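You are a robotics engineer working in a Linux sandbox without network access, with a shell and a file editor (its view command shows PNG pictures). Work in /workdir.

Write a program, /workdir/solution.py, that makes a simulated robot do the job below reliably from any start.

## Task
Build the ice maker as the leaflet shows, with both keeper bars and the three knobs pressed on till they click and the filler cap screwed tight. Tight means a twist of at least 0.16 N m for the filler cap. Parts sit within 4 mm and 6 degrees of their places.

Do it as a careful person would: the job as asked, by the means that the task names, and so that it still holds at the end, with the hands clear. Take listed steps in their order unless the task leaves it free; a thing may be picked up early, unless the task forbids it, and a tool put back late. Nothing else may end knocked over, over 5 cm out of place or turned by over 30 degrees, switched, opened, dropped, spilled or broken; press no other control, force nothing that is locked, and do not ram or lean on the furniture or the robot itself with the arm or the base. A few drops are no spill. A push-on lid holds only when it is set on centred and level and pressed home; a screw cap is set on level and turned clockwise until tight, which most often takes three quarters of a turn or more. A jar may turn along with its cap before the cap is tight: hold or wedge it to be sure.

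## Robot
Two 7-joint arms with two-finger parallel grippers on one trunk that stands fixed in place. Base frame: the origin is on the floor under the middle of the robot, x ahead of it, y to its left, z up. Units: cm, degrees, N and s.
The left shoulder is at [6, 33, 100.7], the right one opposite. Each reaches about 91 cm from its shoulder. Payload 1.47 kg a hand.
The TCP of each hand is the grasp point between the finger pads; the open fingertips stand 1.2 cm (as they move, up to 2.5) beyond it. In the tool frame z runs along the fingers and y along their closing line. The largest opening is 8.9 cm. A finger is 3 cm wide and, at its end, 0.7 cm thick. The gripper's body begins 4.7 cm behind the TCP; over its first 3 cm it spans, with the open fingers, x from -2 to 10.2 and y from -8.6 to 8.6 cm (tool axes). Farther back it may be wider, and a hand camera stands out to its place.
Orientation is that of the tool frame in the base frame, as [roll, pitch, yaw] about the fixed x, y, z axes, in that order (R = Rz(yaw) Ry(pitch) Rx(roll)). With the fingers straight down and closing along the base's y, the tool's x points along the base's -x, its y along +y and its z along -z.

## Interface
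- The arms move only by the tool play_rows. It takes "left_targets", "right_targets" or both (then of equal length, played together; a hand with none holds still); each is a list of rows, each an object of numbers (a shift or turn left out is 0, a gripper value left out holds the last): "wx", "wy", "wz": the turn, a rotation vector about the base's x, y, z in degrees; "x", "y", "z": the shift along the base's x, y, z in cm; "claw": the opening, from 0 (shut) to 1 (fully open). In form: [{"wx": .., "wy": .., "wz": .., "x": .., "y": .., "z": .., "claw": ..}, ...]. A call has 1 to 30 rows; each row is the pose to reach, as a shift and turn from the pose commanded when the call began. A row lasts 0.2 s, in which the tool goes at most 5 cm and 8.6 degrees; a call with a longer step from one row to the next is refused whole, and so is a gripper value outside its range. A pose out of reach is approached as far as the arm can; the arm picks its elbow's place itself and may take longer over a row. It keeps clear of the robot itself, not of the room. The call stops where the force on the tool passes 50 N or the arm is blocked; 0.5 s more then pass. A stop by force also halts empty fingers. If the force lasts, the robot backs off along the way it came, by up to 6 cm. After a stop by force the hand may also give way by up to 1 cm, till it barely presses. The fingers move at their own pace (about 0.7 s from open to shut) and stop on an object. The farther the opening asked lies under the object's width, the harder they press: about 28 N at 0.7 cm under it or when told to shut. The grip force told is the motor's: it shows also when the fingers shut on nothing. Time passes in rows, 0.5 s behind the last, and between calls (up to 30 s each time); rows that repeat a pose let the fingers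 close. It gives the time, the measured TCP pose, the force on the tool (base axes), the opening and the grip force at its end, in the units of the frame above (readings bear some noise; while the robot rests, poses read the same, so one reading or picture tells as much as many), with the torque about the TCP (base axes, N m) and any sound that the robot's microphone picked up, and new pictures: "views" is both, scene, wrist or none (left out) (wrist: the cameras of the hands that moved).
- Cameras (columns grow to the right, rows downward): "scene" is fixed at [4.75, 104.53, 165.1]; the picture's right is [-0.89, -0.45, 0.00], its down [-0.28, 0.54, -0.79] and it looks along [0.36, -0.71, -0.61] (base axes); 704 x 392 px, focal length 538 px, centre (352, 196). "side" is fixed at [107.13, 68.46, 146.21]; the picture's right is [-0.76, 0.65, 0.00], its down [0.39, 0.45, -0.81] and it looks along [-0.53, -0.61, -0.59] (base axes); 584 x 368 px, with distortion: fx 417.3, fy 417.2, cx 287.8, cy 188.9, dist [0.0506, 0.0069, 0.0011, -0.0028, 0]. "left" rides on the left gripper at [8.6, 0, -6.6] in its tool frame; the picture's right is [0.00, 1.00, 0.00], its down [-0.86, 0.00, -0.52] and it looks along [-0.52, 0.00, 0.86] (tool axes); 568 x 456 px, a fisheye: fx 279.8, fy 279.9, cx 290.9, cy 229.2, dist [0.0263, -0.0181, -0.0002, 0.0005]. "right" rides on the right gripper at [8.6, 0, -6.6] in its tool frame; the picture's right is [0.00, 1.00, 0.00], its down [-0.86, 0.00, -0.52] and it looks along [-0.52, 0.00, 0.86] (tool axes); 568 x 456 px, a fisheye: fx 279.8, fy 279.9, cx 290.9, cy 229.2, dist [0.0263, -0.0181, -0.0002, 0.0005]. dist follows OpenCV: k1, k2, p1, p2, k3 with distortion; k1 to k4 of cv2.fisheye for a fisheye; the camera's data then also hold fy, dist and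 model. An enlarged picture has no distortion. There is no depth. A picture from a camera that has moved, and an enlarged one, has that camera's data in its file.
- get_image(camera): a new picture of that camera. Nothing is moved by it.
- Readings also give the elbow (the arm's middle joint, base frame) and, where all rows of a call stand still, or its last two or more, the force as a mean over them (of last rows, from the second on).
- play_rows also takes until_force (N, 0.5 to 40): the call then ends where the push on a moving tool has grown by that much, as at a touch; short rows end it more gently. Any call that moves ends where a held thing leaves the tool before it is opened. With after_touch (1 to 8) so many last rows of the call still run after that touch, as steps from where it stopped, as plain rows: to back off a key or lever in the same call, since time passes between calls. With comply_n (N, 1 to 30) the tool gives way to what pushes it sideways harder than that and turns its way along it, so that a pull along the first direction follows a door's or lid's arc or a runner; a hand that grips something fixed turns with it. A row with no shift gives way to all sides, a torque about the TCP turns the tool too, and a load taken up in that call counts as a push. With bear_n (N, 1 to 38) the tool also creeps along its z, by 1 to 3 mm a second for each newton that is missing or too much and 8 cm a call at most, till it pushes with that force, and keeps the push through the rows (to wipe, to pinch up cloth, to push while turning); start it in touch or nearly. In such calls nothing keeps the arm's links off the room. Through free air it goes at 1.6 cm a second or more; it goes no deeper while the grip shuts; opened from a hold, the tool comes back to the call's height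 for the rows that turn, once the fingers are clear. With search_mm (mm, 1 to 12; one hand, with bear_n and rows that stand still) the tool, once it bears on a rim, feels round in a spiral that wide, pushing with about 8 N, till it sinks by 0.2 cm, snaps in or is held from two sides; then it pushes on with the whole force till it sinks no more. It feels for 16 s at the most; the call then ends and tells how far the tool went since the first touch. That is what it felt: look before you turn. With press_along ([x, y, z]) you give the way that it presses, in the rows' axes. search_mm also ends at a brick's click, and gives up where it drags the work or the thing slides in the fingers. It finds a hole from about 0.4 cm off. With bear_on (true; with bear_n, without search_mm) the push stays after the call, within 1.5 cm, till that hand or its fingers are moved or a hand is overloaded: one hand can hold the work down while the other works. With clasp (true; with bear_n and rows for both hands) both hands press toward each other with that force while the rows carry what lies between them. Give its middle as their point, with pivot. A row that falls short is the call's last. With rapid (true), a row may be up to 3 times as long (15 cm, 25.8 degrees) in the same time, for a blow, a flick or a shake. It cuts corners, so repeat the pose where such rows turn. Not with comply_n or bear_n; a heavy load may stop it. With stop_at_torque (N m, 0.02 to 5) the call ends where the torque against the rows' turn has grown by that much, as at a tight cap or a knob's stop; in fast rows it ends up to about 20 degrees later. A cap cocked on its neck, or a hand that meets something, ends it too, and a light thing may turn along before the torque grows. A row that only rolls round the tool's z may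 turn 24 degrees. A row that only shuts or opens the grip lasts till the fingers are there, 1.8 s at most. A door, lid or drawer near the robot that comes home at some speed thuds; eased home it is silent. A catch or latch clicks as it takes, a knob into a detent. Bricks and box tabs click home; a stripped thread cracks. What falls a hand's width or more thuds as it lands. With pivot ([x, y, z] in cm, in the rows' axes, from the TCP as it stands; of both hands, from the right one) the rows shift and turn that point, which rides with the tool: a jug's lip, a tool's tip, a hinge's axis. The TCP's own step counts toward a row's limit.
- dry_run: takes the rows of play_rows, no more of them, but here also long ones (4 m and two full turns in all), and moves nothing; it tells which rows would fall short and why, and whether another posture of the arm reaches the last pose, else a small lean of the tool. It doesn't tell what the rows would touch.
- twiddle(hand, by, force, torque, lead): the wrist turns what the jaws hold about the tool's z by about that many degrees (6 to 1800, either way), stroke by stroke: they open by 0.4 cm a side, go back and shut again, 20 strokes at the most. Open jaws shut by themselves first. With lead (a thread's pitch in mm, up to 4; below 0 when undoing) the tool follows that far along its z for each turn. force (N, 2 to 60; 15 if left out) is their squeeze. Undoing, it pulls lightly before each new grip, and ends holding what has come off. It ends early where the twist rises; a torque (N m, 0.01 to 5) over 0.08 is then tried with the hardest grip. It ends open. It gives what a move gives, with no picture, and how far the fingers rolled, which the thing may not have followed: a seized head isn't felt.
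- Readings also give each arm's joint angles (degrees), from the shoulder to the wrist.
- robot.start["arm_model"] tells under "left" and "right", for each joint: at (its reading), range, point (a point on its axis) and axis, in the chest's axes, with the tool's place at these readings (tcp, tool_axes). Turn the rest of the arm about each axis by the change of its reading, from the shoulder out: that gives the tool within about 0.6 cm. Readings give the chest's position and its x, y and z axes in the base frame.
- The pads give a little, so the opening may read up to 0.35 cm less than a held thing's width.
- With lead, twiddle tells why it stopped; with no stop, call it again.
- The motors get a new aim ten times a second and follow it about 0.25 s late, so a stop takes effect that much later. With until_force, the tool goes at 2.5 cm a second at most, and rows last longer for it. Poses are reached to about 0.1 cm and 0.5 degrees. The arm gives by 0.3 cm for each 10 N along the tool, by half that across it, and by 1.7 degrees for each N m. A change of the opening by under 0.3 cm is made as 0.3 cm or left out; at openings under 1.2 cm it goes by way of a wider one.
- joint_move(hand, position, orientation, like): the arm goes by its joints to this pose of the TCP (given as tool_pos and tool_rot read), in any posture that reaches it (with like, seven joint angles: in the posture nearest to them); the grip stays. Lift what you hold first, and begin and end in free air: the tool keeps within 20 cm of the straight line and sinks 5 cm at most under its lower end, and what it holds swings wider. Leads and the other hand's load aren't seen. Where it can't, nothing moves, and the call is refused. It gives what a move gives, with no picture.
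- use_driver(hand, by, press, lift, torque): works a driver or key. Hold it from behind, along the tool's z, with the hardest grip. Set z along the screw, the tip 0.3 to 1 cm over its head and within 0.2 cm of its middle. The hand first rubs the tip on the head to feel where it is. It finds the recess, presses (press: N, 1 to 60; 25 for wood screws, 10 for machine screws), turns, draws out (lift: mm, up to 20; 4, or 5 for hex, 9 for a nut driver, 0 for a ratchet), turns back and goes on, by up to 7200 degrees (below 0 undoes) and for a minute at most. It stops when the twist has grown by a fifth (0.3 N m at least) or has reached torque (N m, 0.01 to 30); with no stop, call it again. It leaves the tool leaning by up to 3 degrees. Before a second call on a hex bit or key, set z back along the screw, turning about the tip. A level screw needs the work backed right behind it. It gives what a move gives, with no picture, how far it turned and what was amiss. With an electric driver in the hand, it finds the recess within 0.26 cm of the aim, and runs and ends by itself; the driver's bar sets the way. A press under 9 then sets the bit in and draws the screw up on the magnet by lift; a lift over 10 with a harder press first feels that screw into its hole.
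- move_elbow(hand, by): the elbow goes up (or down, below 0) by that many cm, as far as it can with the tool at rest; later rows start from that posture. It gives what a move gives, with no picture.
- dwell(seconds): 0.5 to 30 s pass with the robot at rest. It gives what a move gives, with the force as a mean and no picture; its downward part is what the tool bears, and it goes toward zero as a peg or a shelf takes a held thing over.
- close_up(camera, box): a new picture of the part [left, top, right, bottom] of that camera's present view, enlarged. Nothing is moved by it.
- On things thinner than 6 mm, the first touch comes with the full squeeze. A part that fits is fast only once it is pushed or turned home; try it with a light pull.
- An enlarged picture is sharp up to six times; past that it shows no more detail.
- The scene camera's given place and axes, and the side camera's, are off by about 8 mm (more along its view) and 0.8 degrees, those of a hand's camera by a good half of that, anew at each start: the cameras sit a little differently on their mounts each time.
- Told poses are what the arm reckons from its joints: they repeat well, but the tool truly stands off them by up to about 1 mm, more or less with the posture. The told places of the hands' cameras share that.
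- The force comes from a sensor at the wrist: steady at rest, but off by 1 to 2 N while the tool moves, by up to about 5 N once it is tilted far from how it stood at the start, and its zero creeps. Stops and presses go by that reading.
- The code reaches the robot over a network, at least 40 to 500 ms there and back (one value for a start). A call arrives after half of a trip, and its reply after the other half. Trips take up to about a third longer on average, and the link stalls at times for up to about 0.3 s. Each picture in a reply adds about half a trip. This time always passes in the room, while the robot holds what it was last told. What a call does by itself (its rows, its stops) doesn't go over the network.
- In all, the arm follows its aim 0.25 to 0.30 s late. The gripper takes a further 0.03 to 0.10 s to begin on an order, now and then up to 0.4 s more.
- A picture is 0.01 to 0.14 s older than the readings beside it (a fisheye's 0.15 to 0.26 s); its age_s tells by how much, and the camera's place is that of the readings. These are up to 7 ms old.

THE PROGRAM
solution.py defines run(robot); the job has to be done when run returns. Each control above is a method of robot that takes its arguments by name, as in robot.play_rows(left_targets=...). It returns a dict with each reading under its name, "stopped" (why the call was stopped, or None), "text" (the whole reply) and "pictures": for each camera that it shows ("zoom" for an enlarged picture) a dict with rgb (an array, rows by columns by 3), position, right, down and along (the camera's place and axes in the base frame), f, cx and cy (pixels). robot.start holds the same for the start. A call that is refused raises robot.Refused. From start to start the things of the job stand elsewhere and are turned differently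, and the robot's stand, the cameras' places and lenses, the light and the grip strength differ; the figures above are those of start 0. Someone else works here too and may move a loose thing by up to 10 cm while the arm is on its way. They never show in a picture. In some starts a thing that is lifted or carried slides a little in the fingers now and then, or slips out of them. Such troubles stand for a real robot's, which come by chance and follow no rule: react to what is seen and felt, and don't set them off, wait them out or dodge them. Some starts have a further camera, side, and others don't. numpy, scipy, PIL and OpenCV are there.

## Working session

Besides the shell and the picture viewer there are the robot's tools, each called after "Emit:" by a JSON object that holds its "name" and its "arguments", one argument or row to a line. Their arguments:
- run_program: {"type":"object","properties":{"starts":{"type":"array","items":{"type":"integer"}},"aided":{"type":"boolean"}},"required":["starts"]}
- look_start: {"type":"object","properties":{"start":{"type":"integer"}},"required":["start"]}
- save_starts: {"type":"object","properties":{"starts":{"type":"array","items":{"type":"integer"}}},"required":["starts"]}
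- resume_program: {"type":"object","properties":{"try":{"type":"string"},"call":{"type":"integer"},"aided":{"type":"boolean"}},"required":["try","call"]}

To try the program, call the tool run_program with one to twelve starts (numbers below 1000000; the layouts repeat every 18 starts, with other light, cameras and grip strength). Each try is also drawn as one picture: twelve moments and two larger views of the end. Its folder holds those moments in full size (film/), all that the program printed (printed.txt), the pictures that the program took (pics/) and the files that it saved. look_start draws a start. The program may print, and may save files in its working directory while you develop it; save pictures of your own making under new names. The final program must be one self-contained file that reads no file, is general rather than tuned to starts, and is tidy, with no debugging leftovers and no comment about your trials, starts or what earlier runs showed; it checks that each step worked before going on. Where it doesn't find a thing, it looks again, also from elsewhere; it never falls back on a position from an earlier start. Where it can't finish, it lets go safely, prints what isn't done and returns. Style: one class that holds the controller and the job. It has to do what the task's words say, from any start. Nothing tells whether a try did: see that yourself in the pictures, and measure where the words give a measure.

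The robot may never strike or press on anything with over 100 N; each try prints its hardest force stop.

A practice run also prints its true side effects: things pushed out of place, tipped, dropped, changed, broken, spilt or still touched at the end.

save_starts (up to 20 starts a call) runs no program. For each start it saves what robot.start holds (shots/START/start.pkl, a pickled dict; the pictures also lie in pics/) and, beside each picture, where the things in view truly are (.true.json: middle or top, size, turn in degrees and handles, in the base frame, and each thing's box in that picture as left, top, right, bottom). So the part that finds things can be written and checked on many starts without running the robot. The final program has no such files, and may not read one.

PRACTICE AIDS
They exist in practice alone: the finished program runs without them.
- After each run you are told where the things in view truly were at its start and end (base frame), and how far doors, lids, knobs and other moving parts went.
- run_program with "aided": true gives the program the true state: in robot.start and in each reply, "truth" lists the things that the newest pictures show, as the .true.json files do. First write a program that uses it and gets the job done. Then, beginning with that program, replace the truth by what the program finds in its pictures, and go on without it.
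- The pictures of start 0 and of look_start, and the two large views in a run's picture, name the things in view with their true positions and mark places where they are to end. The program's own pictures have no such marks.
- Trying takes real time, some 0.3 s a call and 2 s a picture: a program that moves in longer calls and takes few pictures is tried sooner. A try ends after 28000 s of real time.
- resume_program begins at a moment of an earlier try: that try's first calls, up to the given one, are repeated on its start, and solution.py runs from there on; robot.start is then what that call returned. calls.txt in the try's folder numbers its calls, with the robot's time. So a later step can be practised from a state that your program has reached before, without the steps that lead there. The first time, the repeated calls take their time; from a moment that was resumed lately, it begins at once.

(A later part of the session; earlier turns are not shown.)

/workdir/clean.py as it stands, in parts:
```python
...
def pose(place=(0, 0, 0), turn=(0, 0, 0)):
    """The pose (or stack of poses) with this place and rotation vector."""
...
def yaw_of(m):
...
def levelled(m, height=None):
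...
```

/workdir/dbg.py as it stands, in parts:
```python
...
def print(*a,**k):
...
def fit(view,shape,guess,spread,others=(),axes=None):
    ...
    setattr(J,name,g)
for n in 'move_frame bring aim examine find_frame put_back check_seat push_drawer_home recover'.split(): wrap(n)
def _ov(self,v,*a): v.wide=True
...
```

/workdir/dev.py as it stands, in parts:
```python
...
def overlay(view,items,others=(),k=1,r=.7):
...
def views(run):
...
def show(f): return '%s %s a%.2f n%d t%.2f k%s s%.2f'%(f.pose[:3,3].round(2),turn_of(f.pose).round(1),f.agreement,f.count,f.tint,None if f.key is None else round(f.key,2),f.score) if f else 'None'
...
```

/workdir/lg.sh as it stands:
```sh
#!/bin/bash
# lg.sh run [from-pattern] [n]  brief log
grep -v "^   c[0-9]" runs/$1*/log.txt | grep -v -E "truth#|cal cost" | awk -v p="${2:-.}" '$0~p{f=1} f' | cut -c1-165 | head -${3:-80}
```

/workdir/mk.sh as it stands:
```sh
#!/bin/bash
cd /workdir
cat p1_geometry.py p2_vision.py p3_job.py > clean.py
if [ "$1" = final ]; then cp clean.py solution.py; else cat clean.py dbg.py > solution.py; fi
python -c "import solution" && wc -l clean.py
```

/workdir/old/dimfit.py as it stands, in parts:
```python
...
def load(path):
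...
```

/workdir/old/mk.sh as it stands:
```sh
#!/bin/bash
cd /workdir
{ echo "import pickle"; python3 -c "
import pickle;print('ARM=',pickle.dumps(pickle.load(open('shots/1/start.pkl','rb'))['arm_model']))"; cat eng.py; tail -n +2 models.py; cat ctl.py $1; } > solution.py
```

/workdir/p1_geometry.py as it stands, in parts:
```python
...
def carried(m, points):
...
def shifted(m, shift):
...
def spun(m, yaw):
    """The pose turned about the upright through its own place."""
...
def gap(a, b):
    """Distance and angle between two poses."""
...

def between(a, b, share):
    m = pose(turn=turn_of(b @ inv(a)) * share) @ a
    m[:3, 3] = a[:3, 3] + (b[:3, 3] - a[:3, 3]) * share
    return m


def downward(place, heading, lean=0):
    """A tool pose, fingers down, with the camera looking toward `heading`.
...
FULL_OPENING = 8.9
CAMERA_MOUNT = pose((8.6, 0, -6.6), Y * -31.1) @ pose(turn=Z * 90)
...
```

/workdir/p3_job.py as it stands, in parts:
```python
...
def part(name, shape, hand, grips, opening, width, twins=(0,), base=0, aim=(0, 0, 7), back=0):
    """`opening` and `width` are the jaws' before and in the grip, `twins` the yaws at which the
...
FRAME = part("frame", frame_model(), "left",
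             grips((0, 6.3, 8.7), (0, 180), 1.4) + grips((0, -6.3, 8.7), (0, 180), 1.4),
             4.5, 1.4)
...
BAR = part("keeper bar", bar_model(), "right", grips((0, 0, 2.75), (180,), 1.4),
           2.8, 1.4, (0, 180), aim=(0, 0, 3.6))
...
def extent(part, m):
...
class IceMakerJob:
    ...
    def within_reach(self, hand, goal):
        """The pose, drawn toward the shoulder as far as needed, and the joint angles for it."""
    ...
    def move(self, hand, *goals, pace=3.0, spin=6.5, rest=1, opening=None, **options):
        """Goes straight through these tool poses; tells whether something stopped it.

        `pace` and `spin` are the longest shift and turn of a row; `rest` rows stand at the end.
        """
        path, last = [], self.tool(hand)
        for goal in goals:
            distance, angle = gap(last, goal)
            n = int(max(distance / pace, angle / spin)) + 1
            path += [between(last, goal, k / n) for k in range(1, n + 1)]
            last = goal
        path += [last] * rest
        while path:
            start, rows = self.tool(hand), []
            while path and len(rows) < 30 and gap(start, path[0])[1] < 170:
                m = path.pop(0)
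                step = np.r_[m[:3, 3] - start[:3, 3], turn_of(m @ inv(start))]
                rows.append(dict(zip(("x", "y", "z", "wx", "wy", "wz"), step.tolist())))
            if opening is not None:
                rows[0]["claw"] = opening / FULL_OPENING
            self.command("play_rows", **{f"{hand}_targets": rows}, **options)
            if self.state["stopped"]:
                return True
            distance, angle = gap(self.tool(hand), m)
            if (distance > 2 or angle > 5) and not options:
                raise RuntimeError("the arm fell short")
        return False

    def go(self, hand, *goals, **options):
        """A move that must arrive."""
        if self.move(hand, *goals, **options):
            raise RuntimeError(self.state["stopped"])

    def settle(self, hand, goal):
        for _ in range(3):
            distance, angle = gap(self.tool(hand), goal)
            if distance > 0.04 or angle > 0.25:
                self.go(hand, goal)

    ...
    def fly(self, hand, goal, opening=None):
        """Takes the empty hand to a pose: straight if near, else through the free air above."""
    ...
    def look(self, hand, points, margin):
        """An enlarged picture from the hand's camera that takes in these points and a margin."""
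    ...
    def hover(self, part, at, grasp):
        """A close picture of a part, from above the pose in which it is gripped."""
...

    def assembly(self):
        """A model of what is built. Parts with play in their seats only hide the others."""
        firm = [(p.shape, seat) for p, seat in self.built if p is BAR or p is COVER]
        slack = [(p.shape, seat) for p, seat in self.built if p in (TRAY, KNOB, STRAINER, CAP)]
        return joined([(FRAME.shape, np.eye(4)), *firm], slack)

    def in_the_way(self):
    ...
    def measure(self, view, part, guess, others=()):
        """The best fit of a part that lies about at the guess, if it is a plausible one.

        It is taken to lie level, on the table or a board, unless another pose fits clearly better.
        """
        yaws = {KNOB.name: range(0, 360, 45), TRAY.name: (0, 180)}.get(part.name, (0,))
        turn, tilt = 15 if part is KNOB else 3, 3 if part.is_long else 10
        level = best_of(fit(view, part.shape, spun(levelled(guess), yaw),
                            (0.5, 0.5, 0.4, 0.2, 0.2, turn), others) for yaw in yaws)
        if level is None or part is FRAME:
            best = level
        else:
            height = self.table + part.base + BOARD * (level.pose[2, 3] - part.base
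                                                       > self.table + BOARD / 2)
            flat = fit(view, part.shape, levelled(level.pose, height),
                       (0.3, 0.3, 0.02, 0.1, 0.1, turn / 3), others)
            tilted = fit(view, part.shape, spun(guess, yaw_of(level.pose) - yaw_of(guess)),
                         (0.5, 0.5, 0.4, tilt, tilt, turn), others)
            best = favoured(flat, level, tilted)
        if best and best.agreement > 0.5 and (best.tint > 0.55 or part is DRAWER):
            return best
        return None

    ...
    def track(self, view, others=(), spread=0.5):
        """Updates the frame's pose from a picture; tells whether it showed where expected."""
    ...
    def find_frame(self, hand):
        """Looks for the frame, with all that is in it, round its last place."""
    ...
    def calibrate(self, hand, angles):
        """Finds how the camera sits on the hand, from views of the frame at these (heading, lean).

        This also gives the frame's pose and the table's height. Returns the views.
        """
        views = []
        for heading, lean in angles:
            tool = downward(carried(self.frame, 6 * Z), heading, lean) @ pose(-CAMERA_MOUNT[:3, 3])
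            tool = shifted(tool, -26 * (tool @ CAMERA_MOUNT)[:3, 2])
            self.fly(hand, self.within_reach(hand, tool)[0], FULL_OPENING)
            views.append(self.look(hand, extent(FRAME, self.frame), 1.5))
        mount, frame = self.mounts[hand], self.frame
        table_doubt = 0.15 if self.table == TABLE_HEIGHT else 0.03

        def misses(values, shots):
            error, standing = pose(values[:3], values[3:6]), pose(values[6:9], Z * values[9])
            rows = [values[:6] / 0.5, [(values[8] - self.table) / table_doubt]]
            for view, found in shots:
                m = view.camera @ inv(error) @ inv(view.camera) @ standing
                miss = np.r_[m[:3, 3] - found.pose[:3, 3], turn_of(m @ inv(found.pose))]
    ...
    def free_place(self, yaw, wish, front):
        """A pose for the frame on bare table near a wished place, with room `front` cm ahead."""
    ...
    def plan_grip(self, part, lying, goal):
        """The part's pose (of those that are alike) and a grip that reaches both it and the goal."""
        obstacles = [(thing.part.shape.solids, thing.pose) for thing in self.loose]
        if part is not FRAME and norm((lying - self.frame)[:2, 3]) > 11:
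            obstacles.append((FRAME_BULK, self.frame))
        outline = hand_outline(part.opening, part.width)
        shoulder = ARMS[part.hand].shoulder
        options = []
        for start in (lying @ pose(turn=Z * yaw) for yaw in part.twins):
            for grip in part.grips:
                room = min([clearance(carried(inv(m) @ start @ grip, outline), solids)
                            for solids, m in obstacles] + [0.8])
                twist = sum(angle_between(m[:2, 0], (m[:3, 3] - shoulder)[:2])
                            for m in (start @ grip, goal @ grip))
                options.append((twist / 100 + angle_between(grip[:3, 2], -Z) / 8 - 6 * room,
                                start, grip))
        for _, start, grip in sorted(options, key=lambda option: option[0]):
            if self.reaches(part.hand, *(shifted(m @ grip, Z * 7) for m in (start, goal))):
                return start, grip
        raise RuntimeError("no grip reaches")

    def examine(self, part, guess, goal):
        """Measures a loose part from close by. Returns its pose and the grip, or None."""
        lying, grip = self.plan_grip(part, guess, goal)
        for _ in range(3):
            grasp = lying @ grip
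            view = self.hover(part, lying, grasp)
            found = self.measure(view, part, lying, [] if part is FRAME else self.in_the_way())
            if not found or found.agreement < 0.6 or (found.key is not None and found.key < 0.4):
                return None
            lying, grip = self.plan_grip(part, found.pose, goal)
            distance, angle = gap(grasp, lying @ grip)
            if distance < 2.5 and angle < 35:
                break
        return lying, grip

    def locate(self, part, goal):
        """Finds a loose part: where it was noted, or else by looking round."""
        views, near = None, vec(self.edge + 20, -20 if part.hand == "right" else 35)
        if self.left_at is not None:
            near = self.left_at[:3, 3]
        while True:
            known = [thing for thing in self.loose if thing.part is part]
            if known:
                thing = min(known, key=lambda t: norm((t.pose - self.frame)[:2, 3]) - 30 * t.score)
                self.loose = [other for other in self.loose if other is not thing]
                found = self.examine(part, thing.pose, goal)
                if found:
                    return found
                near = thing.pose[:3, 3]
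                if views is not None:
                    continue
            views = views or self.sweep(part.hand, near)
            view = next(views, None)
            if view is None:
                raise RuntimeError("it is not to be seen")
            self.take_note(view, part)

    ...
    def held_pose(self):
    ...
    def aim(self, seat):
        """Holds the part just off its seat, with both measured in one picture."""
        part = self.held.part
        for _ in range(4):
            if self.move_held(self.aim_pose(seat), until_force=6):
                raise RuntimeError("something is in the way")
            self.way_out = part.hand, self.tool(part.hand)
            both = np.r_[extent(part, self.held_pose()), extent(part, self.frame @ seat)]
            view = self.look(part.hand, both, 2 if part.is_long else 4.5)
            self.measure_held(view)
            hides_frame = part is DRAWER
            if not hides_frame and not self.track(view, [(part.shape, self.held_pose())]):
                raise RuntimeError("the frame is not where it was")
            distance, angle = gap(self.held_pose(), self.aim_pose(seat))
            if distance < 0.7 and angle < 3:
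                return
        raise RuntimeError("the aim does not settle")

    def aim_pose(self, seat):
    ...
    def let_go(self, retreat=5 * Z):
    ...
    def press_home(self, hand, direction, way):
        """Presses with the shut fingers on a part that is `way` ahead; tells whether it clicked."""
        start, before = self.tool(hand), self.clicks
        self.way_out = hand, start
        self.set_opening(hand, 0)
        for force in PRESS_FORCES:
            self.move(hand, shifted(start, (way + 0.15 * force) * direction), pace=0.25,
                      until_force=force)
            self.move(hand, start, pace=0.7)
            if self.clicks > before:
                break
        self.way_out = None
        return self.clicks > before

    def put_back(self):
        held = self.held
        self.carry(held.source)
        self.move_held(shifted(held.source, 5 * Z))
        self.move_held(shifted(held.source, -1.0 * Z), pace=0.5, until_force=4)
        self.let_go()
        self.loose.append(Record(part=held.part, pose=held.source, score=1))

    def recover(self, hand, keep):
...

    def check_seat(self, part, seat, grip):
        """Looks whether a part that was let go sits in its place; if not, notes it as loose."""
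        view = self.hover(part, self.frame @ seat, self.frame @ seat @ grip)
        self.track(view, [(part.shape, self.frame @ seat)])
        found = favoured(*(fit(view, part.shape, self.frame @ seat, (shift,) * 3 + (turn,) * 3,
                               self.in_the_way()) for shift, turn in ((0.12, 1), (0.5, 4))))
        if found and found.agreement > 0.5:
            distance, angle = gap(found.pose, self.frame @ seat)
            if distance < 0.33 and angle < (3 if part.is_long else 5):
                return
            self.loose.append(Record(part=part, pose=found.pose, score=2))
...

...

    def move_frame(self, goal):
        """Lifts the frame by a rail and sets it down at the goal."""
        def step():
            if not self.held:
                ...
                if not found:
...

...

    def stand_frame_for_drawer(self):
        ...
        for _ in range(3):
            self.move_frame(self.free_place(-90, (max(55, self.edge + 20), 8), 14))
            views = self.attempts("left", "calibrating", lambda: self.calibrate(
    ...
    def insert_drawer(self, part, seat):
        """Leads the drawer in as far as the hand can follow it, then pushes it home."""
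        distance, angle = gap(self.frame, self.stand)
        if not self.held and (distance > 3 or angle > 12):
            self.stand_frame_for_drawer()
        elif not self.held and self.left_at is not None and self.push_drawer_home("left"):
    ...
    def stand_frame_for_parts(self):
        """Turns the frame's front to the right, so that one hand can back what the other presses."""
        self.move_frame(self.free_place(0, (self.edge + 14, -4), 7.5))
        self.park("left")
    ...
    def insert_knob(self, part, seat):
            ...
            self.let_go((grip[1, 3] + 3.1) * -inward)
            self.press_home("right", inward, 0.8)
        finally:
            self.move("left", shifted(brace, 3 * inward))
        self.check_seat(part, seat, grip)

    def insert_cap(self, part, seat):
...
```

View /workdir/runs/017_start0/film.png

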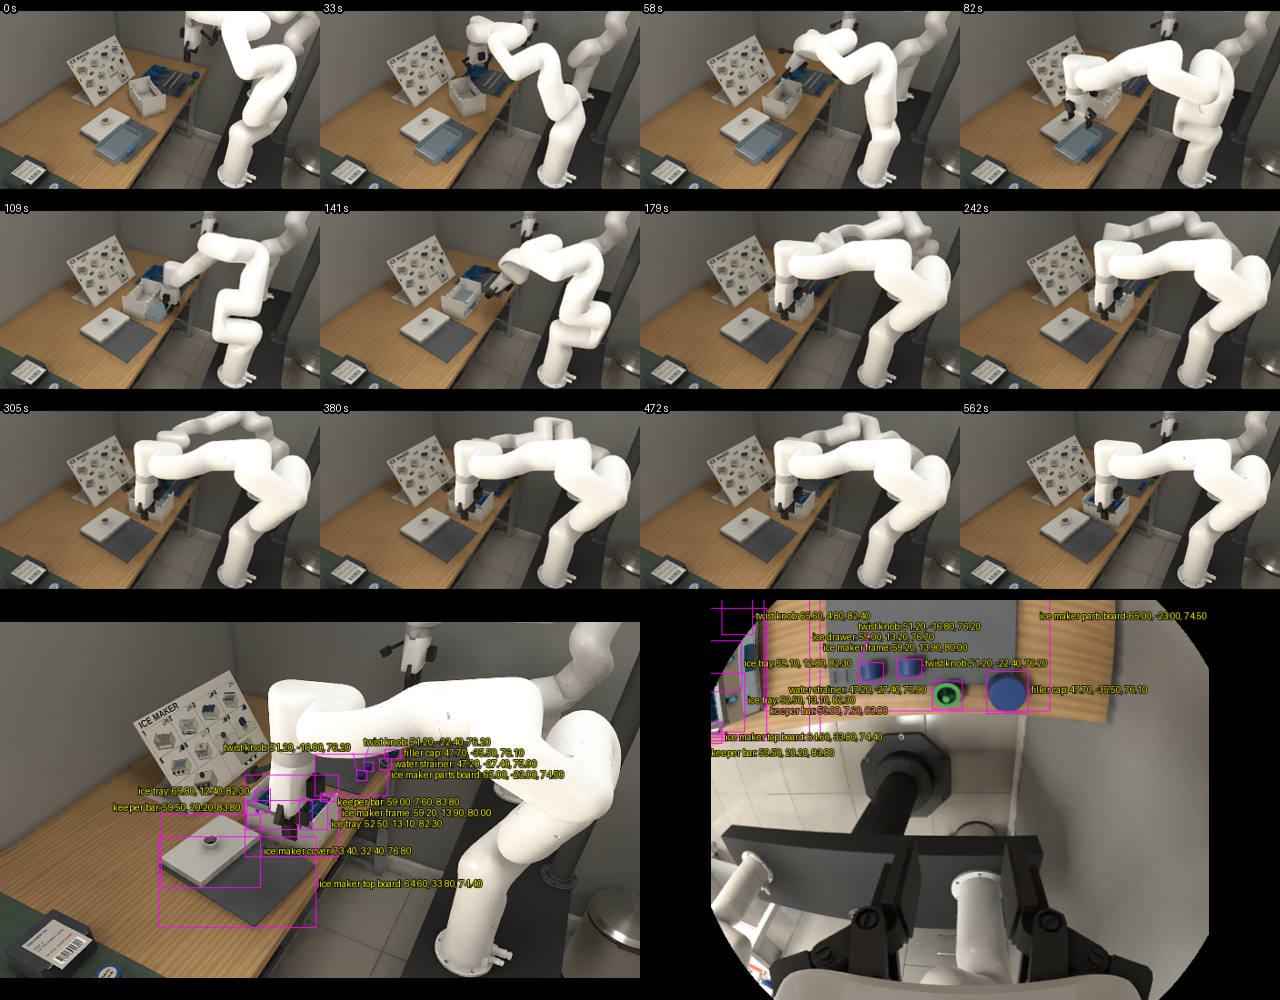

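```bash
cd /workdir && ./lg.sh 017_start11 . 10; echo; sed -i 's/cut -c1-165/cut -c1-${W:-165}/' lg.sh; cat > lc.sh <<'EOF'
#!/bin/bash
# lc.sh run from-pattern n  full log w/o joints
awk -v p="$2" '$0~p{f=1} f' runs/$1*/log.txt | sed 's/q\[[^]]*\] e\[[^]]*\]//; s/play_ //; s/, /,/g' | cut -c1-${W:-170} | head -${3:-50}
EOF
chmod +x lc.sh; grep -n -B7 -A14 "^tray: stopped" runs/017_start12/log.txt | sed 's/q\[[^]]*\] e\[[^]]*\]//; s/play_ //; s/, /,/g' | cut -c1-175
```

```text
> survey
  spot#1 frame [([53.8, 24.3, 73.8], 89, 0.8)]
  spot#2 frame [([71.2, 6.7, 73.7], 96, 1.2)]
  faces_right True
  spot#1 drawer [([54.0, 25.1, 74.0], -91, 1.13)]
  spot#2 drawer [([68.7, -14.9, 74.3], 0, 0.84)]
  spot#3 drawer [([70.3, -15.3, 73.5], 2, 0.91)]
  spot#4 drawer [([53.8, 25.4, 74.4], -91, 1.24)]
  spot#4 cover [([73.8, 35.1, 74.8], 90, 1.29)]
  edge 44.5 wood -0.14834614 frame [71.24, 6.66, 74.0] 95.5240794004999

198-   c113 r [56.28,-19.18,86.53] [-179.7,0.0,-0.4] F[0.0,0.2,0.0] T[-0.02,-0.02,0.0] w2.48  t239  
199-    truth#20 [('tray',[58.1,-19.2,76.5],-90.0,90)]
200-    fit#20 tray at [59.27,-19.16,74.79] [0.0,-0.0,-90.2] moved [-0.07,0.02,-0.01] [0.0,-0.0,0.0] a0.84 n404 t0.98 k1.0 s1.21
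201-   c115 r [59.24,-19.11,84.61] [179.9,0.3,-0.4] F[0.0,0.0,0.1] T[0.0,-0.01,0.0] w2.48  t241  
202-   c116 r [59.29,-19.23,79.61] [180.0,-0.4,0.1] F[-0.2,0.0,-0.2] T[0.0,-0.04,0.0] w2.48  t244 {'until_force': 5} 
203-   c117 r [59.29,-19.23,79.62] [180.0,-0.4,0.1] F[-0.3,0.4,0.0] T[-0.01,-0.05,0.0] w0.40  t246  
204-   c118 r [57.34,-13.64,92.84] [179.8,-0.3,19.7] F[0.1,0.0,-0.2] T[0.01,0.0,0.0] w0.00  t248  ['heard: thud','stopped in row 10 (right hand): the held thing left the tool;
205:tray: stopped in row 10 (right hand): the held thing left the tool; the commanded pose is now the measured one
206-> recover 
207-   c119 r [57.34,-13.65,92.84] [179.9,-0.3,19.7] F[0.3,0.1,0.1] T[-0.01,0.03,0.0] w1.48  t249  
208-> find_frame 
209-   c120 r [57.32,-13.65,98.02] [179.9,-0.4,19.6] F[-0.3,0.1,0.2] T[-0.01,-0.05,0.0] w1.48  t251  
210-   c121 joint r [37.74,8.14,97.93] [179.8,-19.9,0.0] F[-0.1,0.0,0.1] T[0.01,-0.02,0.01] w1.48  t255  
211-   c122 r [37.79,8.09,96.92] [-179.9,-20.1,0.0] F[-0.1,-0.3,0.0] T[0.03,-0.02,0.01] w8.88  t256  
212-    truth#21 [('frame',[43.6,8.1,80.0],0.0,0),('drawer',[43.7,7.4,76.7],0.0,0)]
213-> bring tray [6.6,0.0,6.6,0]
214-> examine tray [59.3,-28.0,74.8,-90] [50.1,8.0,86.6,0]
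215-   c124 r [37.78,8.18,97.97] [-179.9,-20.1,0.0] F[0.1,-0.3,0.0] T[0.05,0.01,0.02] w8.88  t258  
216-   c125 joint r [56.3,-28.01,98.02] [179.9,0.1,-0.1] F[0.1,-0.1,-0.1] T[0.02,0.0,0.0] w8.88  t262  
217-   c126 r [56.33,-27.99,86.56] [-180.0,-0.1,-0.1] F[0.0,0.2,-0.2] T[-0.02,-0.02,0.0] w2.44  t264  
218-    truth#22 [('tray',[58.1,-28.0,76.5],-90.0,90)]
219-    fit#22 tray at [59.3,-27.93,74.84] [0.7,0.1,-90.2] moved [-0.01,0.07,0.04] [0.5,-0.4,-0.0] a0.86 n404 t1.00 k1.0 s1.24
--
249-   c144 r [56.32,-36.67,86.63] [179.9,0.0,0.0] F[0.0,-0.1,0.1] T[0.02,-0.01,0.0] w2.48  t293  
250-    truth#25 [('tray',[58.1,-36.8,76.5],-90.0,90)]
251-    fit#25 tray at [59.27,-36.75,74.78] [0.1,-0.0,-90.2] moved [-0.01,0.06,-0.02] [0.0,-0.0,-0.1] a0.91 n404 t1.00 k1.0 s1.28
252-   c146 r [59.34,-36.77,84.59] [-179.8,-0.1,-0.5] F[0.1,0.1,0.3] T[-0.01,0.01,0.0] w2.48  t295  
253-   c147 r [59.21,-36.77,79.57] [-179.7,-0.1,0.0] F[-0.1,0.0,0.2] T[0.0,-0.04,0.0] w2.48  t298 {'until_force': 5} 
254-   c148 r [59.2,-36.76,79.57] [-179.7,-0.1,0.0] F[-0.3,0.2,0.2] T[0.02,-0.06,0.0] w0.40  t300  
255-   c149 r [59.21,-36.72,89.66] [179.9,-0.2,0.0] F[-0.2,0.0,0.2] T[0.01,-0.04,0.0] w0.00  t301  ['stopped in row 5 (right hand): the held thing left the tool; the commanded
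256:tray: stopped in row 5 (right hand): the held thing left the tool; the commanded pose is now the measured one
257-> recover 
258-   c150 r [59.22,-36.73,89.65] [179.9,-0.1,0.0] F[-0.1,-0.2,-0.2] T[0.03,-0.03,0.0] w1.48  t302  
259-> find_frame 
260-   c151 r [59.19,-36.71,98.06] [179.8,-0.1,0.0] F[-0.4,0.0,-0.2] T[0.01,-0.08,0.0] w1.48  t304  
261-   c152 joint r [37.75,8.17,98.0] [179.9,-19.9,0.2] F[-0.3,-0.2,0.0] T[0.03,-0.06,0.01] w1.48  t308  
262-   c153 r [37.68,8.11,96.82] [-179.7,-20.1,-0.3] F[-0.1,0.1,-0.1] T[-0.02,-0.03,0.0] w8.88  t309  
263-    truth#26 [('frame',[43.6,8.1,80.0],0.0,0),('drawer',[43.7,7.4,76.7],0.0,0)]
264-> bring tray [0.0,0.0,6.6,0]
265-   c155 r [37.73,8.16,98.02] [-179.6,-20.1,-0.3] F[-0.2,-0.2,0.0] T[0.02,-0.05,0.01] w8.88  t311  
266-   c156 joint r [53.4,-36.81,97.96] [180.0,-20.0,-0.2] F[-0.1,0.2,0.0] T[-0.02,-0.03,0.0] w8.88  t314  
267-   c157 r [53.52,-36.67,96.92] [179.9,-20.1,0.4] F[0.2,0.1,0.1] T[-0.01,0.01,0.0] w8.88  t315  
268-    truth#27 [('tray',[58.2,-36.6,76.5],-90.0,90)]
269-  spot#27 tray [([59.3,-36.6,74.8],-90,1.33)]
270-> examine tray [59.3,-36.6,74.8,-90] [43.6,8.1,86.6,0]
```

```bash
cd /workdir && W=130 ./lg.sh 017_start12 "^tray: stopped" 200 | grep -v -E "^    fit#.*(asm)|HELD|^> (aim|recover|check)" | awk '!(/^    fit/ && last==$1){print} {last=$1}' | head -64; grep -E "tray|knob" runs/017_start12/log.txt | grep -E "truth#(2[7-9]|3[0-9]|4[0-9])" | cut -c1-150 | head -20
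```

```text
tray: stopped in row 10 (right hand): the held thing left the tool; the commanded pose is now the measured one
> find_frame 
> bring tray [6.6, 0.0, 6.6, 0]
> examine tray [59.3, -28.0, 74.8, -90] [50.1, 8.0, 86.6, 0]
    fit#22 tray at [59.3, -27.93, 74.84] [0.7, 0.1, -90.2] moved [-0.01, 0.07, 0.04] [0.5, -0.4, -0.0] a0.86 n404 t1.00 k1.0 s1.24
    fit#23 tray at [50.2, 6.05, 86.5] [-0.3, 0.4, -0.4] moved [0.03, -0.02, -0.07] [-0.3, 0.1, -0.1] a0.86 n192 t1.00 kNone s1.11
  LOWER rest 0.01 rel [6.61, 0.01, 6.56]
    fit#24 tray at [50.14, 8.21, 80.59] [0.3, -0.1, -0.2] moved [-0.0, 0.07, 0.04] [0.3, -0.1, 0.1] a0.87 n403 t1.00 k1.0 s1.25
> bring tray [0.0, 0.0, 6.6, 0]
> examine tray [59.3, -36.8, 74.8, -90] [43.5, 8.2, 86.6, 0]
    fit#25 tray at [59.27, -36.75, 74.78] [0.1, -0.0, -90.2] moved [-0.01, 0.06, -0.02] [0.0, -0.0, -0.1] a0.91 n404 t1.00 k1.0 s1
tray: stopped in row 5 (right hand): the held thing left the tool; the commanded pose is now the measured one
> find_frame 
> bring tray [0.0, 0.0, 6.6, 0]
  spot#27 tray [([59.3, -36.6, 74.8], -90, 1.33)]
> examine tray [59.3, -36.6, 74.8, -90] [43.6, 8.1, 86.6, 0]
    fit#28 tray at [59.33, -36.56, 74.79] [0.0, 0.0, -90.1] moved [-0.02, 0.02, -0.01] [0.0, -0.0, -0.1] a0.86 n404 t1.00 k1.0 s1.
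    fit#29 tray at [43.55, 6.15, 86.55] [0.5, 0.2, -0.6] moved [0.02, 0.02, -0.03] [0.5, 0.1, -0.0] a0.87 n193 t1.00 kNone s1.12
  LOWER rest 0.00 rel [0.08, 0.06, 6.55]
    fit#30 tray at [43.61, 8.2, 80.55] [0.1, 0.3, -0.2] moved [0.02, 0.03, 0.0] [0.1, 0.3, -0.1] a0.94 n402 t1.00 k1.0 s1.32
> bring tray [-6.6, 0.0, 6.6, 0]
  spot#31 tray [([58.6, -16.9, 74.8], -82, 1.29)]
> examine tray [58.6, -16.9, 74.8, -82] [37.0, 8.2, 86.6, 0]
    fit#32 tray at [58.57, -16.84, 74.8] [0.0, -0.0, -81.9] moved [-0.04, 0.06, 0.0] [0.0, -0.0, 0.0] a0.84 n402 t1.00 k1.0 s1.22
    fit#33 tray at [37.01, 6.24, 86.6] [0.4, 0.1, -0.7] moved [-0.02, 0.03, -0.01] [0.5, 0.2, -0.3] a0.85 n194 t1.00 kNone s1.10
  LOWER rest 0.00 rel [-6.61, 0.04, 6.55]
    fit#34 tray at [37.0, 8.24, 80.53] [-0.3, 0.3, -0.1] moved [0.01, 0.05, -0.02] [-0.3, 0.3, 0.1] a0.94 n402 t1.00 k1.0 s1.32
> bring keeper bar [0.0, 6.3, 9.2, 0]
> examine keeper bar [41.6, -17.8, 74.7, 94] [43.6, 14.5, 86.8, 0]
    fit#35 keeper bar at [41.58, -17.91, 74.66] [7.0, 8.5, 94.3] moved [-0.02, -0.13, -0.01] [-1.0, -0.4, 0.1] a0.98 n253 t1.00 k1
keeper bar: stopped in row 3 (right hand): the force on the tool changed by as much as was asked; the commanded pose now lies on t
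> find_frame 
> bring keeper bar [0.0, 6.3, 9.2, 0]
> examine keeper bar [46.6, -28.0, 74.8, 90] [43.6, 14.4, 86.8, 0]
    fit#37 keeper bar at [46.63, -28.03, 74.8] [-0.0, -0.0, 89.8] moved [0.03, -0.07, -0.0] [-0.0, -0.1, -0.1] a1.00 n275 t1.00 k1
    fit#38 keeper bar at [43.59, 11.89, 86.8] [-1.2, 0.3, -1.0] moved [-0.06, -0.01, -0.02] [-0.9, 0.4, -0.6] a1.00 n139 t1.00 k1.
  LOWER rest 0.06 rel [0.02, 6.31, 9.26]
  PRESS True
> bring keeper bar [0.0, -6.3, 9.2, 0]
  spot#39 keeper bar [([40.7, -26.4, 74.8], 95, 1.36)]
> examine keeper bar [40.7, -26.4, 74.8, 95] [43.6, 1.9, 86.8, 0]
    fit#40 keeper bar at [40.79, -26.47, 74.8] [-0.0, -0.0, 94.9] moved [0.06, -0.06, -0.0] [0.0, -0.1, 0.0] a1.00 n275 t1.00 k1.0
    fit#41 keeper bar at [43.5, 4.32, 86.84] [-0.8, 0.4, -0.1] moved [-0.05, 0.02, -0.0] [-0.9, 0.3, -0.2] a0.92 n142 t1.00 k1.0 s
  LOWER rest 0.08 rel [0.05, -6.3, 9.28]
  PRESS True
> bring knob [6.6, -8.7, 8.3, 0]
> examine knob [36.0, -16.1, 75.4, -91] [50.3, -4.1, 82.3, 0]
    fit#42 knob at [36.18, -16.2, 76.2] [0.0, -0.0, -90.2] moved [0.21, -0.13, 0.81] [-0.0, -0.0, 1.1] a0.97 n95 t1.00 k1.0 s1.27
knob: stopped in row 21 (right hand): the held thing left the tool; the commanded pose is now the measured one
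> find_frame 
> bring knob [6.6, -8.7, 8.3, 0]
> examine knob [36.2, -21.7, 76.2, -91] [50.6, -4.0, 82.3, 0]
    fit#44 knob at [36.17, -21.81, 76.21] [0.0, -0.0, -90.1] moved [-0.08, -0.08, 0.02] [-0.0, -0.0, 0.5] a0.95 n95 t1.00 k1.0 s1.
    fit#45 knob at [50.51, -3.96, 82.33] [-0.5, 0.1, 0.0] moved [-0.03, 0.06, 0.02] [-0.4, -0.0, -0.1] a0.87 n54 t0.83 k1.0 s1.07
  PRESS True
    fit#46 knob at [50.64, -0.38, 82.36] [-0.0, 0.0, -1.6] moved [-0.02, 0.03, 0.03] [-0.0, 0.0, -1.3] a0.28 n76 t-0.33 k0.33 s0.1
knob: it does not sit in its place
> find_frame 
> bring knob [6.6, -8.7, 8.3, 0]
> examine knob [51.6, 1.7, 82.4, 2] [51.6, -1.9, 82.3, 2]
    fit#48 knob at [51.56, 1.8, 82.55] [0.1, 0.0, 1.8] moved [-0.03, 0.1, 0.16] [0.2, 0.0, 0.2] a0.97 n71 t1.00 kNone s1.15
    fit#49 knob at [51.61, -1.78, 82.48] [0.8, -0.1, 1.6] moved [-0.02, -0.01, -0.05] [0.4, -0.0, -0.0] a0.32 n53 t0.24 k0.0 s0.33
knob: it does not sit in the fingers as it should
> bring knob [6.6, -8.7, 8.3, 0]
    truth#27 [('tray', [58.2, -36.6, 76.5], -90.0, 90)]
    truth#28 [('tray', [58.2, -36.6, 76.5], -90.0, 90)]
    truth#29 [('frame', [43.6, 8.1, 80.0], 0.0, 0), ('tray', [43.6, 5.0, 88.3], 0.0, 90)]
    truth#30 [('frame', [43.6, 8.2, 80.0], 0.0, 0), ('drawer', [43.7, 7.4, 76.7], 0.0, 0), ('tray', [50.2, 7.1, 82.3], 0.0, 90), ('tray', [43.6, 7.0, 
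    truth#32 [('tray', [57.5, -17.0, 76.5], -82.0, 90)]
    truth#33 [('tray', [37.0, 5.1, 88.4], -1.0, 90)]
    truth#34 [('tray', [37.0, 7.1, 82.3], 0.0, 90), ('tray', [43.6, 7.1, 82.3], 0.0, 90)]
    truth#35 [('bar', [41.8, -17.8, 75.4], 95.0, 0), ('knob', [36.2, -16.2, 76.2], -90.0, 90), ('knob', [36.2, -21.8, 76.2], -90.0, 90)]
    truth#38 [('tray', [43.6, 7.1, 82.3], 0.0, 90), ('bar', [43.7, 11.9, 87.5], 179.0, 0)]
    truth#40 [('bar', [40.7, -26.5, 75.4], 95.0, 0), ('knob', [36.2, -21.8, 76.2], -90.0, 90), ('knob', [36.2, -27.4, 76.2], -90.0, 90)]
    truth#41 [('tray', [43.8, 7.2, 82.3], 0.0, 90), ('bar', [43.6, 4.3, 87.5], 0.0, 0)]
    truth#42 [('knob', [36.2, -16.2, 76.2], -90.0, 90), ('knob', [36.2, -21.8, 76.2], -90.0, 90)]
    truth#44 [('knob', [36.2, -21.8, 76.2], -90.0, 90), ('knob', [36.2, -27.4, 76.2], -90.0, 90)]
    truth#45 [('knob', [50.5, -3.9, 82.3], 0.0, 90)]
    truth#46 [('knob', [51.6, 1.7, 82.4], 2.0, 90)]
    truth#48 [('knob', [51.6, 1.7, 82.4], 2.0, 90)]
    truth#49 [('tray', [51.4, 5.7, 82.4], 2.0, 90), ('bar', [44.9, 0.5, 83.8], 1.0, 0), ('knob', [51.7, -1.9, 82.4], 2.0, 90)]
```

```bash
cd /workdir && cat > t1.py <<'EOF'
import pickle,sys,numpy as np
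from dev import *
for run in sys.argv[1:]:
  out=[]
  for l in pickle.load(open(glob.glob(f'runs/{run}*')[0]+'/views.pkl','rb')):
    t=[t for t in l['truth'] or [] if 'frame' in t['name']]
    if 'asm' in l['best'] and t:
        m=l['best']['asm']; out.append('%d%s:(%.1f %.1f %.0f)'%(l['n'],l['held'][0][:2] if l['held'] else '',*(m[:2,3]-t[0]['centre'][:2]),(yaw_of(m)-t[0]['yaw']+180)%360-180))
  print(run,' '.join(out))
EOF
python t1.py 017_start0 017_start7 017_start12; python sheet.py v/a.png 3 0.85 runs/017_start0/f034.jpg runs/017_start0/f035.jpg runs/017_start12/f035.jpg runs/017_start12/f019.jpg runs/017_start0/f031.jpg runs/017_start0/f023.jpg; grep -A12 "fit#35 keeper" runs/017_start12/log.txt | sed 's/q\[[^]]*\] e\[[^]]*\]//; s/play_ //; s/, /,/g' | cut -c1-260 | head -5
```

```text
017_start0 11:(0.0 -0.0 0) 12:(0.1 -0.0 0) 18:(-0.0 -0.1 -0) 21tr:(-0.0 -0.2 -0) 22:(-0.0 -0.2 -0) 24tr:(0.0 -0.2 -0) 25:(0.0 -0.2 -0) 27tr:(0.0 -0.2 -0) 28:(0.0 -0.3 -0) 30ke:(-0.1 -0.2 -0) 32ke:(-0.1 -0.2 -0) 34kn:(0.2 -0.1 -0) 35:(0.5 -1.0 6) 38kn:(-0.6 2.9 -2) 41kn:(-0.6 2.9 -0) 42kn:(-1.1 2.9 -0) 46kn:(-0.9 2.9 -0)
017_start7 12:(-0.0 0.0 0) 13:(-0.0 0.1 0) 19:(0.2 -0.1 -1) 22tr:(0.1 0.1 -0) 23:(0.0 0.1 -0) 25tr:(-0.0 0.0 -0) 26:(0.0 0.0 -0) 28tr:(-0.0 0.0 -0) 29:(-0.0 0.1 0) 31ke:(-0.1 0.0 0) 33ke:(0.0 0.1 0) 35kn:(-0.0 0.0 0) 36:(0.1 -1.6 0)
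017_start12 11:(-0.0 -0.0 -0) 12:(-0.0 -0.0 -0) 18:(-0.0 0.1 -0) 23tr:(-0.1 0.1 -0) 24:(-0.1 0.1 -0) 29tr:(-0.1 0.0 -0) 30:(-0.0 -0.0 -0) 33tr:(-0.0 -0.0 -0) 34:(-0.0 -0.0 -0) 38ke:(-0.0 -0.0 -0) 41ke:(-0.1 -0.0 -0) 45kn:(0.1 0.0 -0) 46:(-0.5 -0.3 -1) 50kn:(-0.9 3.1 -2) 53kn:(0.0 2.2 -0)
    fit#35 keeper bar at [41.58,-17.91,74.66] [7.0,8.5,94.3] moved [-0.02,-0.13,-0.01] [-1.0,-0.4,0.1] a0.98 n253 t1.00 k1.0 s1.35
   c204 r [42.84,-17.71,82.27] [-170.3,0.5,94.5] F[0.1,-0.1,-0.2] T[0.01,-0.01,0.01] w2.80  t399  
   c205 r [42.26,-17.86,78.15] [-170.2,0.4,94.5] F[-0.1,-0.7,1.3] T[0.02,0.02,0.02] w2.80  t402 {'until_force': 5} ["stopped in row 3 (right hand): the force on the tool changed by as much as was asked; the commanded pose now lies on the row's line,as far alon
keeper bar: stopped in row 3 (right hand): the force on the tool changed by as much as was asked; the commanded pose now lies on the row's line,as far along as the tool got
> recover 
```

View /workdir/v/a.png

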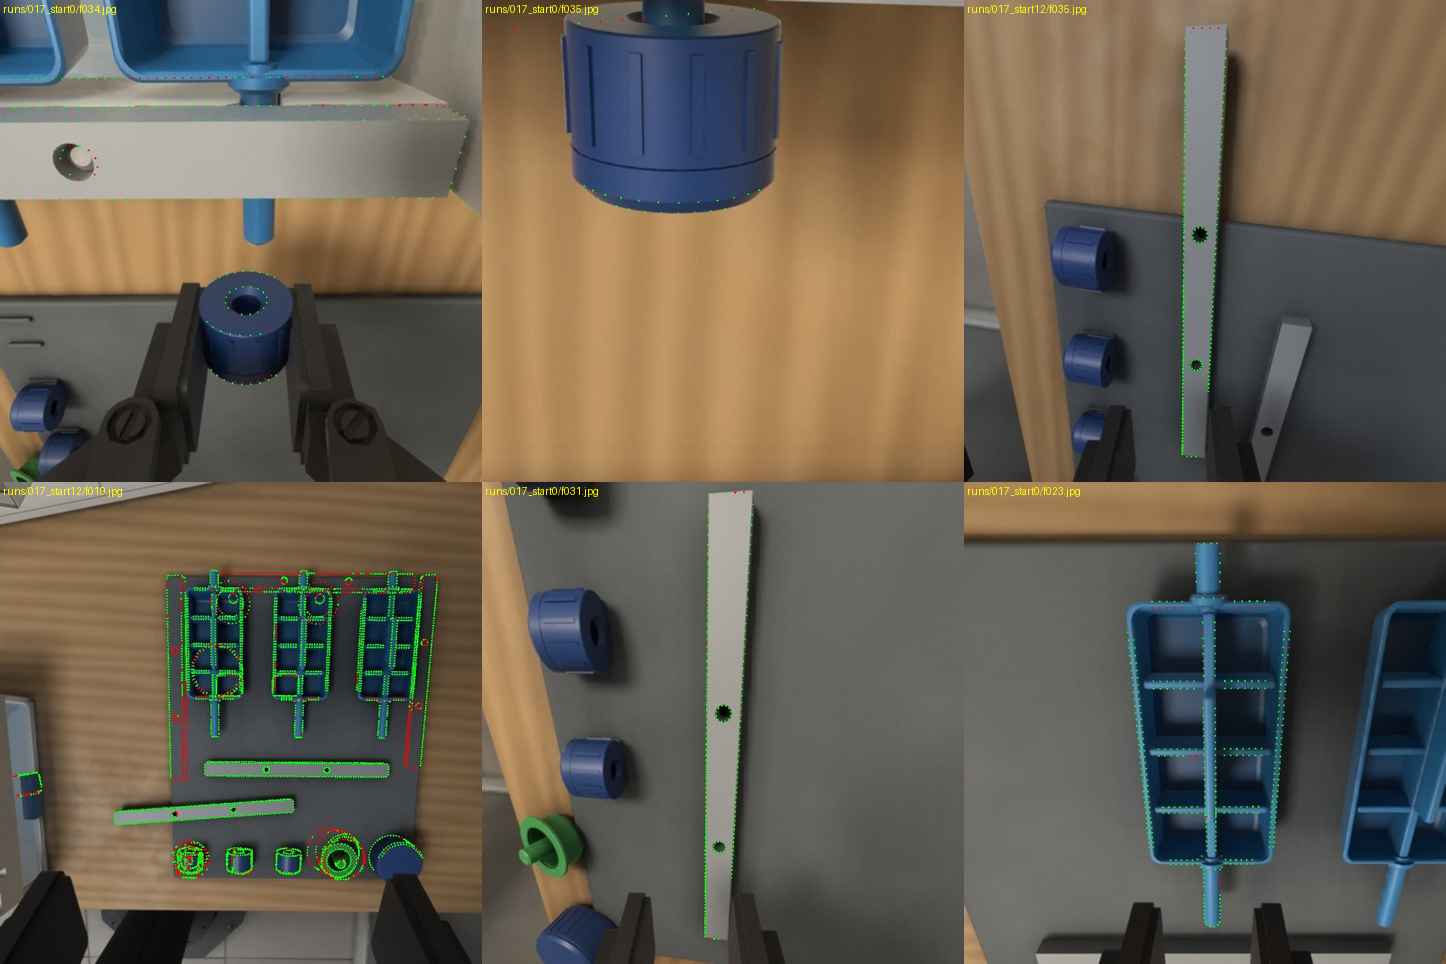

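```bash
cd /workdir && cat > t2.py <<'EOF'
from dev import *
V=views('017_start12')
for n,g in ((35,pose((41.6,-17.8,74.67),(8,8.9,94.2))),(19,pose((41.7,-17.8,74.6),(0,0,93)))):
    v=V[n];part=BAR;table=73.95
    level=fit(v,part.shape,levelled(g),(0.5,0.5,0.4,0.2,0.2,3));print('level',show(level))
    flat=fit(v,part.shape,levelled(level.pose,table+.8),(0.3,0.3,0.02,0.1,0.1,1));print('flat',show(flat))
    t=fit(v,part.shape,g,(0.5,0.5,0.4,3,3,3));print('tilt',show(t))
    if n==35:
        a=overlay(v,[(part.shape,flat.pose)],k=2,r=1);b=overlay(v,[(part.shape,t.pose)],k=2,r=1)
        cv2.imwrite('v/a.png',np.hstack([a[:,460:700],b[:,460:700]]))
print([t for t in V[35].truth if 'bar' in t['name']])
EOF
python t2.py
```

```text
level [ 41.78 -17.86  74.73] [-0.   0.1 94.5] a0.92 n234 t1.00 k1.0 s1.28
flat [ 41.79 -17.86  74.74] [-0.   0.  94.5] a0.92 n234 t1.00 k1.0 s1.28
tilt [ 41.59 -17.9   74.68] [ 7.   8.5 94.3] a0.99 n253 t1.00 k1.0 s1.35
level [ 41.83 -17.76  74.77] [ 0.1  0.1 94.5] a0.78 n274 t1.00 k0.92 s1.15
flat [ 41.83 -17.76  74.75] [ 0.   0.  94.5] a0.78 n274 t1.00 k0.92 s1.15
tilt [ 41.6  -17.77  74.67] [ 8.2  7.9 94.2] a0.98 n269 t1.00 k0.79 s1.27
[{'name': 'keeper bar', 'centre': [46.6, -28.0, 75.4], 'size': [20.0, 1.4, 1.2], 'yaw': -90.0, 'tilt': 0, 'foot_top_z': [74.8, 76.0]}, {'name': 'keeper bar', 'centre': [41.8, -17.8, 75.4], 'size': [20.0, 1.4, 1.2], 'yaw': 95.0, 'tilt': 0, 'foot_top_z': [74.8, 76.0]}]
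```

View /workdir/v/a.png

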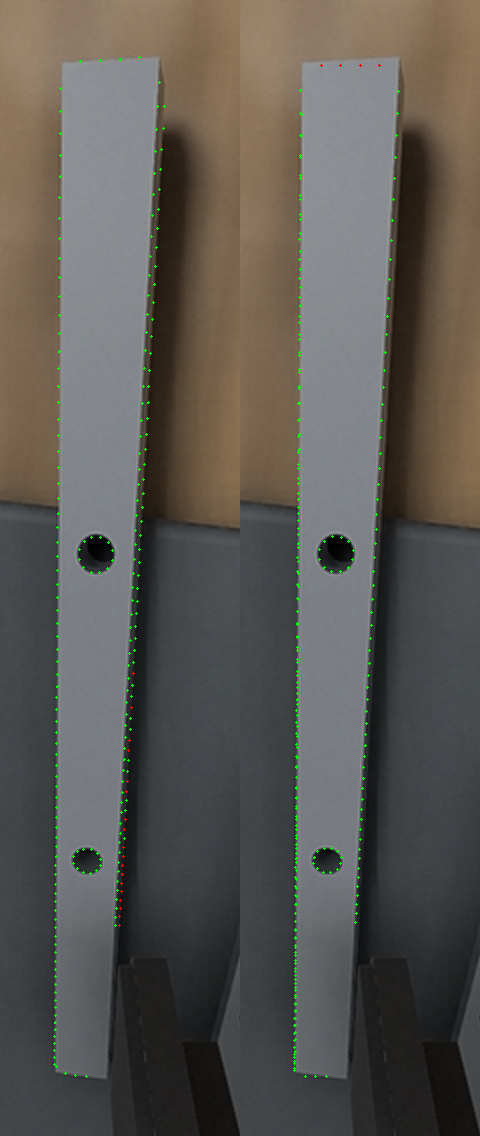

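```bash
cd /workdir && cp p3_job.py old/p3_017.py && cat > ed.py <<'EOF'
class Ed:
    def __init__(s,p): s.p=p; s.s=open(p).read()
    def rep(s,a,b,n=1):
        assert s.s.count(a)==n,(s.s.count(a),a)
        s.s=s.s.replace(a,b)
    def span(s,a,b,new):
        i=s.s.index(a); j=s.s.index(b,i); s.s=s.s[:i]+new+s.s[j:]
    def save(s): open(s.p,'w').write(s.s)
EOF
python - <<'EOF'
from ed import Ed
e=Ed('p3_job.py'); rep=e.rep
rep('''            distance, angle = gap(self.tool(hand), m)
            if (distance > 2 or angle > 5) and not options:
                raise RuntimeError("the arm fell short")
        return False
''','''        return False
''')
rep('''            raise RuntimeError(self.state["stopped"])
''','''            raise RuntimeError(self.state["stopped"])
        distance, angle = gap(self.tool(hand), goals[-1])
        if distance > 2 or angle > 5:
            raise RuntimeError("the arm fell short")
''')
rep('''    def assembly(self):''','''    def view_frame(self, hand, heading, lean):
        """A picture of the whole frame, with the hand at this heading and lean."""
        tool = downward(carried(self.frame, 6 * Z), heading, lean) @ pose(-CAMERA_MOUNT[:3, 3])
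        tool = shifted(tool, -26 * (tool @ CAMERA_MOUNT)[:3, 2])
        self.fly(hand, self.within_reach(hand, tool)[0], FULL_OPENING)
        return self.look(hand, extent(FRAME, self.frame), 1.5)

    def assembly(self):''')
e.span("        views = []\n        for heading, lean in angles:","        mount, frame = self.mounts","        views = [self.view_frame(hand, heading, lean) for heading, lean in angles]\n")
rep('''            tilted = fit(view, part.shape, spun(guess, yaw_of(level.pose) - yaw_of(guess)),
                         (0.5, 0.5, 0.4, tilt, tilt, turn), others)
''','''            guess = spun(guess, yaw_of(level.pose) - yaw_of(guess))
            tilted = fit(view, part.shape, guess,
                         (0.5, 0.5, 0.4, 0.1 if part is BAR else tilt, tilt, turn), others, guess)
''')
rep('''                return start, grip
        raise RuntimeError("no grip reaches")
''','''                return start, grip
        return None
''')
e.span("    def examine(self","    def locate(self",'''    def examine(self, part, guess, goal):
        """Measures a loose part from close by. Returns its pose and the grip, or None."""
        plan = self.plan_grip(part, guess, goal)
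        for _ in range(3):
            if not plan:
                break
            lying, grip = plan
            view = self.hover(part, lying, lying @ grip)
            found = self.measure(view, part, lying, [] if part is FRAME else self.in_the_way())
            if not found or found.agreement < 0.6 or (found.key is not None and found.key < 0.4):
                return None
            plan = self.plan_grip(part, found.pose, goal)
            if plan and is_near(lying @ grip, plan[0] @ plan[1], 2.5, 35):
                break
        return plan

''')
rep('''            self.move(hand, start, pace=0.7)
''','''            self.move(hand, start, pace=0.7)
            self.settle(hand, start)
''')
e.span("    def check_seat(self","        self.track(view, [(part.shape",'''    def check_seat(self, view, part, seat):
        """Judges whether a part that was let go sits in its place; if not, notes it as loose."""
''')
rep('''            distance, angle = gap(found.pose, self.frame @ seat)
            if distance < 0.33 and angle < (3 if part.is_long else 5):
''','''            if is_near(found.pose, self.frame @ seat, 0.33, 3 if part.is_long else 5):
''')
rep('''        self.let_go()
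        self.check_seat(part, seat, grip)
''','''        self.let_go()
        self.check_seat(self.hover(part, self.frame @ seat, self.frame @ seat @ grip), part, seat)
''',2)
rep('''            self.press_home("right", inward, 0.8)
        finally:
            self.move("left", shifted(brace, 3 * inward))
        self.check_seat(part, seat, grip)
''','''            clicked = self.press_home("right", inward, 0.8)
        finally:
            self.move("left", shifted(brace, 4 * inward))
        view = self.view_frame("right", yaw_of(self.frame) + 270, 20)
        if not self.track(view, spread=1.2):
            self.find_frame("right")
        if not clicked:
            self.check_seat(view, part, seat)
''')
e.span("    def move_frame(self","        def step():",'''    def move_frame(self, yaw, wish, front):
        """Stands the frame on a free place, in two lifts if no one grip reaches both places."""
        goal = self.free_place(yaw, wish, front)
        if not self.plan_grip(FRAME, self.frame, goal):
            halfway = yaw_of(between(self.frame, goal, 0.5))
            self.lift_frame_to(self.free_place(halfway, (self.edge + 14, wish[1]), 0))
        self.lift_frame_to(goal)

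    def lift_frame_to(self, goal):
''')
rep("self.move_frame(self.free_place(-90, (max(55, self.edge + 20), 8), 14))","self.move_frame(-90, (max(55, self.edge + 20), 8), 14)")
rep("self.move_frame(self.free_place(0, (self.edge + 14, -4), 7.5))","self.move_frame(0, (self.edge + 13, -4), 5)")
rep('''            distance, angle = gap(self.tool(hand), goal)
            if distance > 0.04 or angle > 0.25:
''','''            if not is_near(self.tool(hand), goal, 0.04, 0.25):
''')
rep('''        distance, angle = gap(self.tool(hand), goals[-1])
        if distance > 2 or angle > 5:
''','''        if not is_near(self.tool(hand), goals[-1], 2, 5):
''')
rep('''        distance, angle = gap(self.tool(hand), goal)
        if distance > 8 or angle > 30:
''','''        if not is_near(self.tool(hand), goal, 8, 30):
''')
rep('''            distance, angle = gap(self.held_pose(), self.aim_pose(seat))
            if distance < 0.7 and angle < 3:
''','''            if is_near(self.held_pose(), self.aim_pose(seat), 0.7, 3):
''')
rep('''        distance, angle = gap(self.frame, self.stand)
        if not self.held and (distance > 3 or angle > 12):
''','''        if not self.held and not is_near(self.frame, self.stand, 3, 12):
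''')
e.save()
e=Ed('p1_geometry.py')
e.rep('''def between(a, b''','''def is_near(a, b, distance, angle):
    return all(np.less(gap(a, b), (distance, angle)))


def between(a, b''')
e.save()
e=Ed('dbg.py'); e.rep("'move_frame bring","'lift_frame_to bring"); e.save()
EOF
./mk.sh
```

```text
1535 clean.py
```

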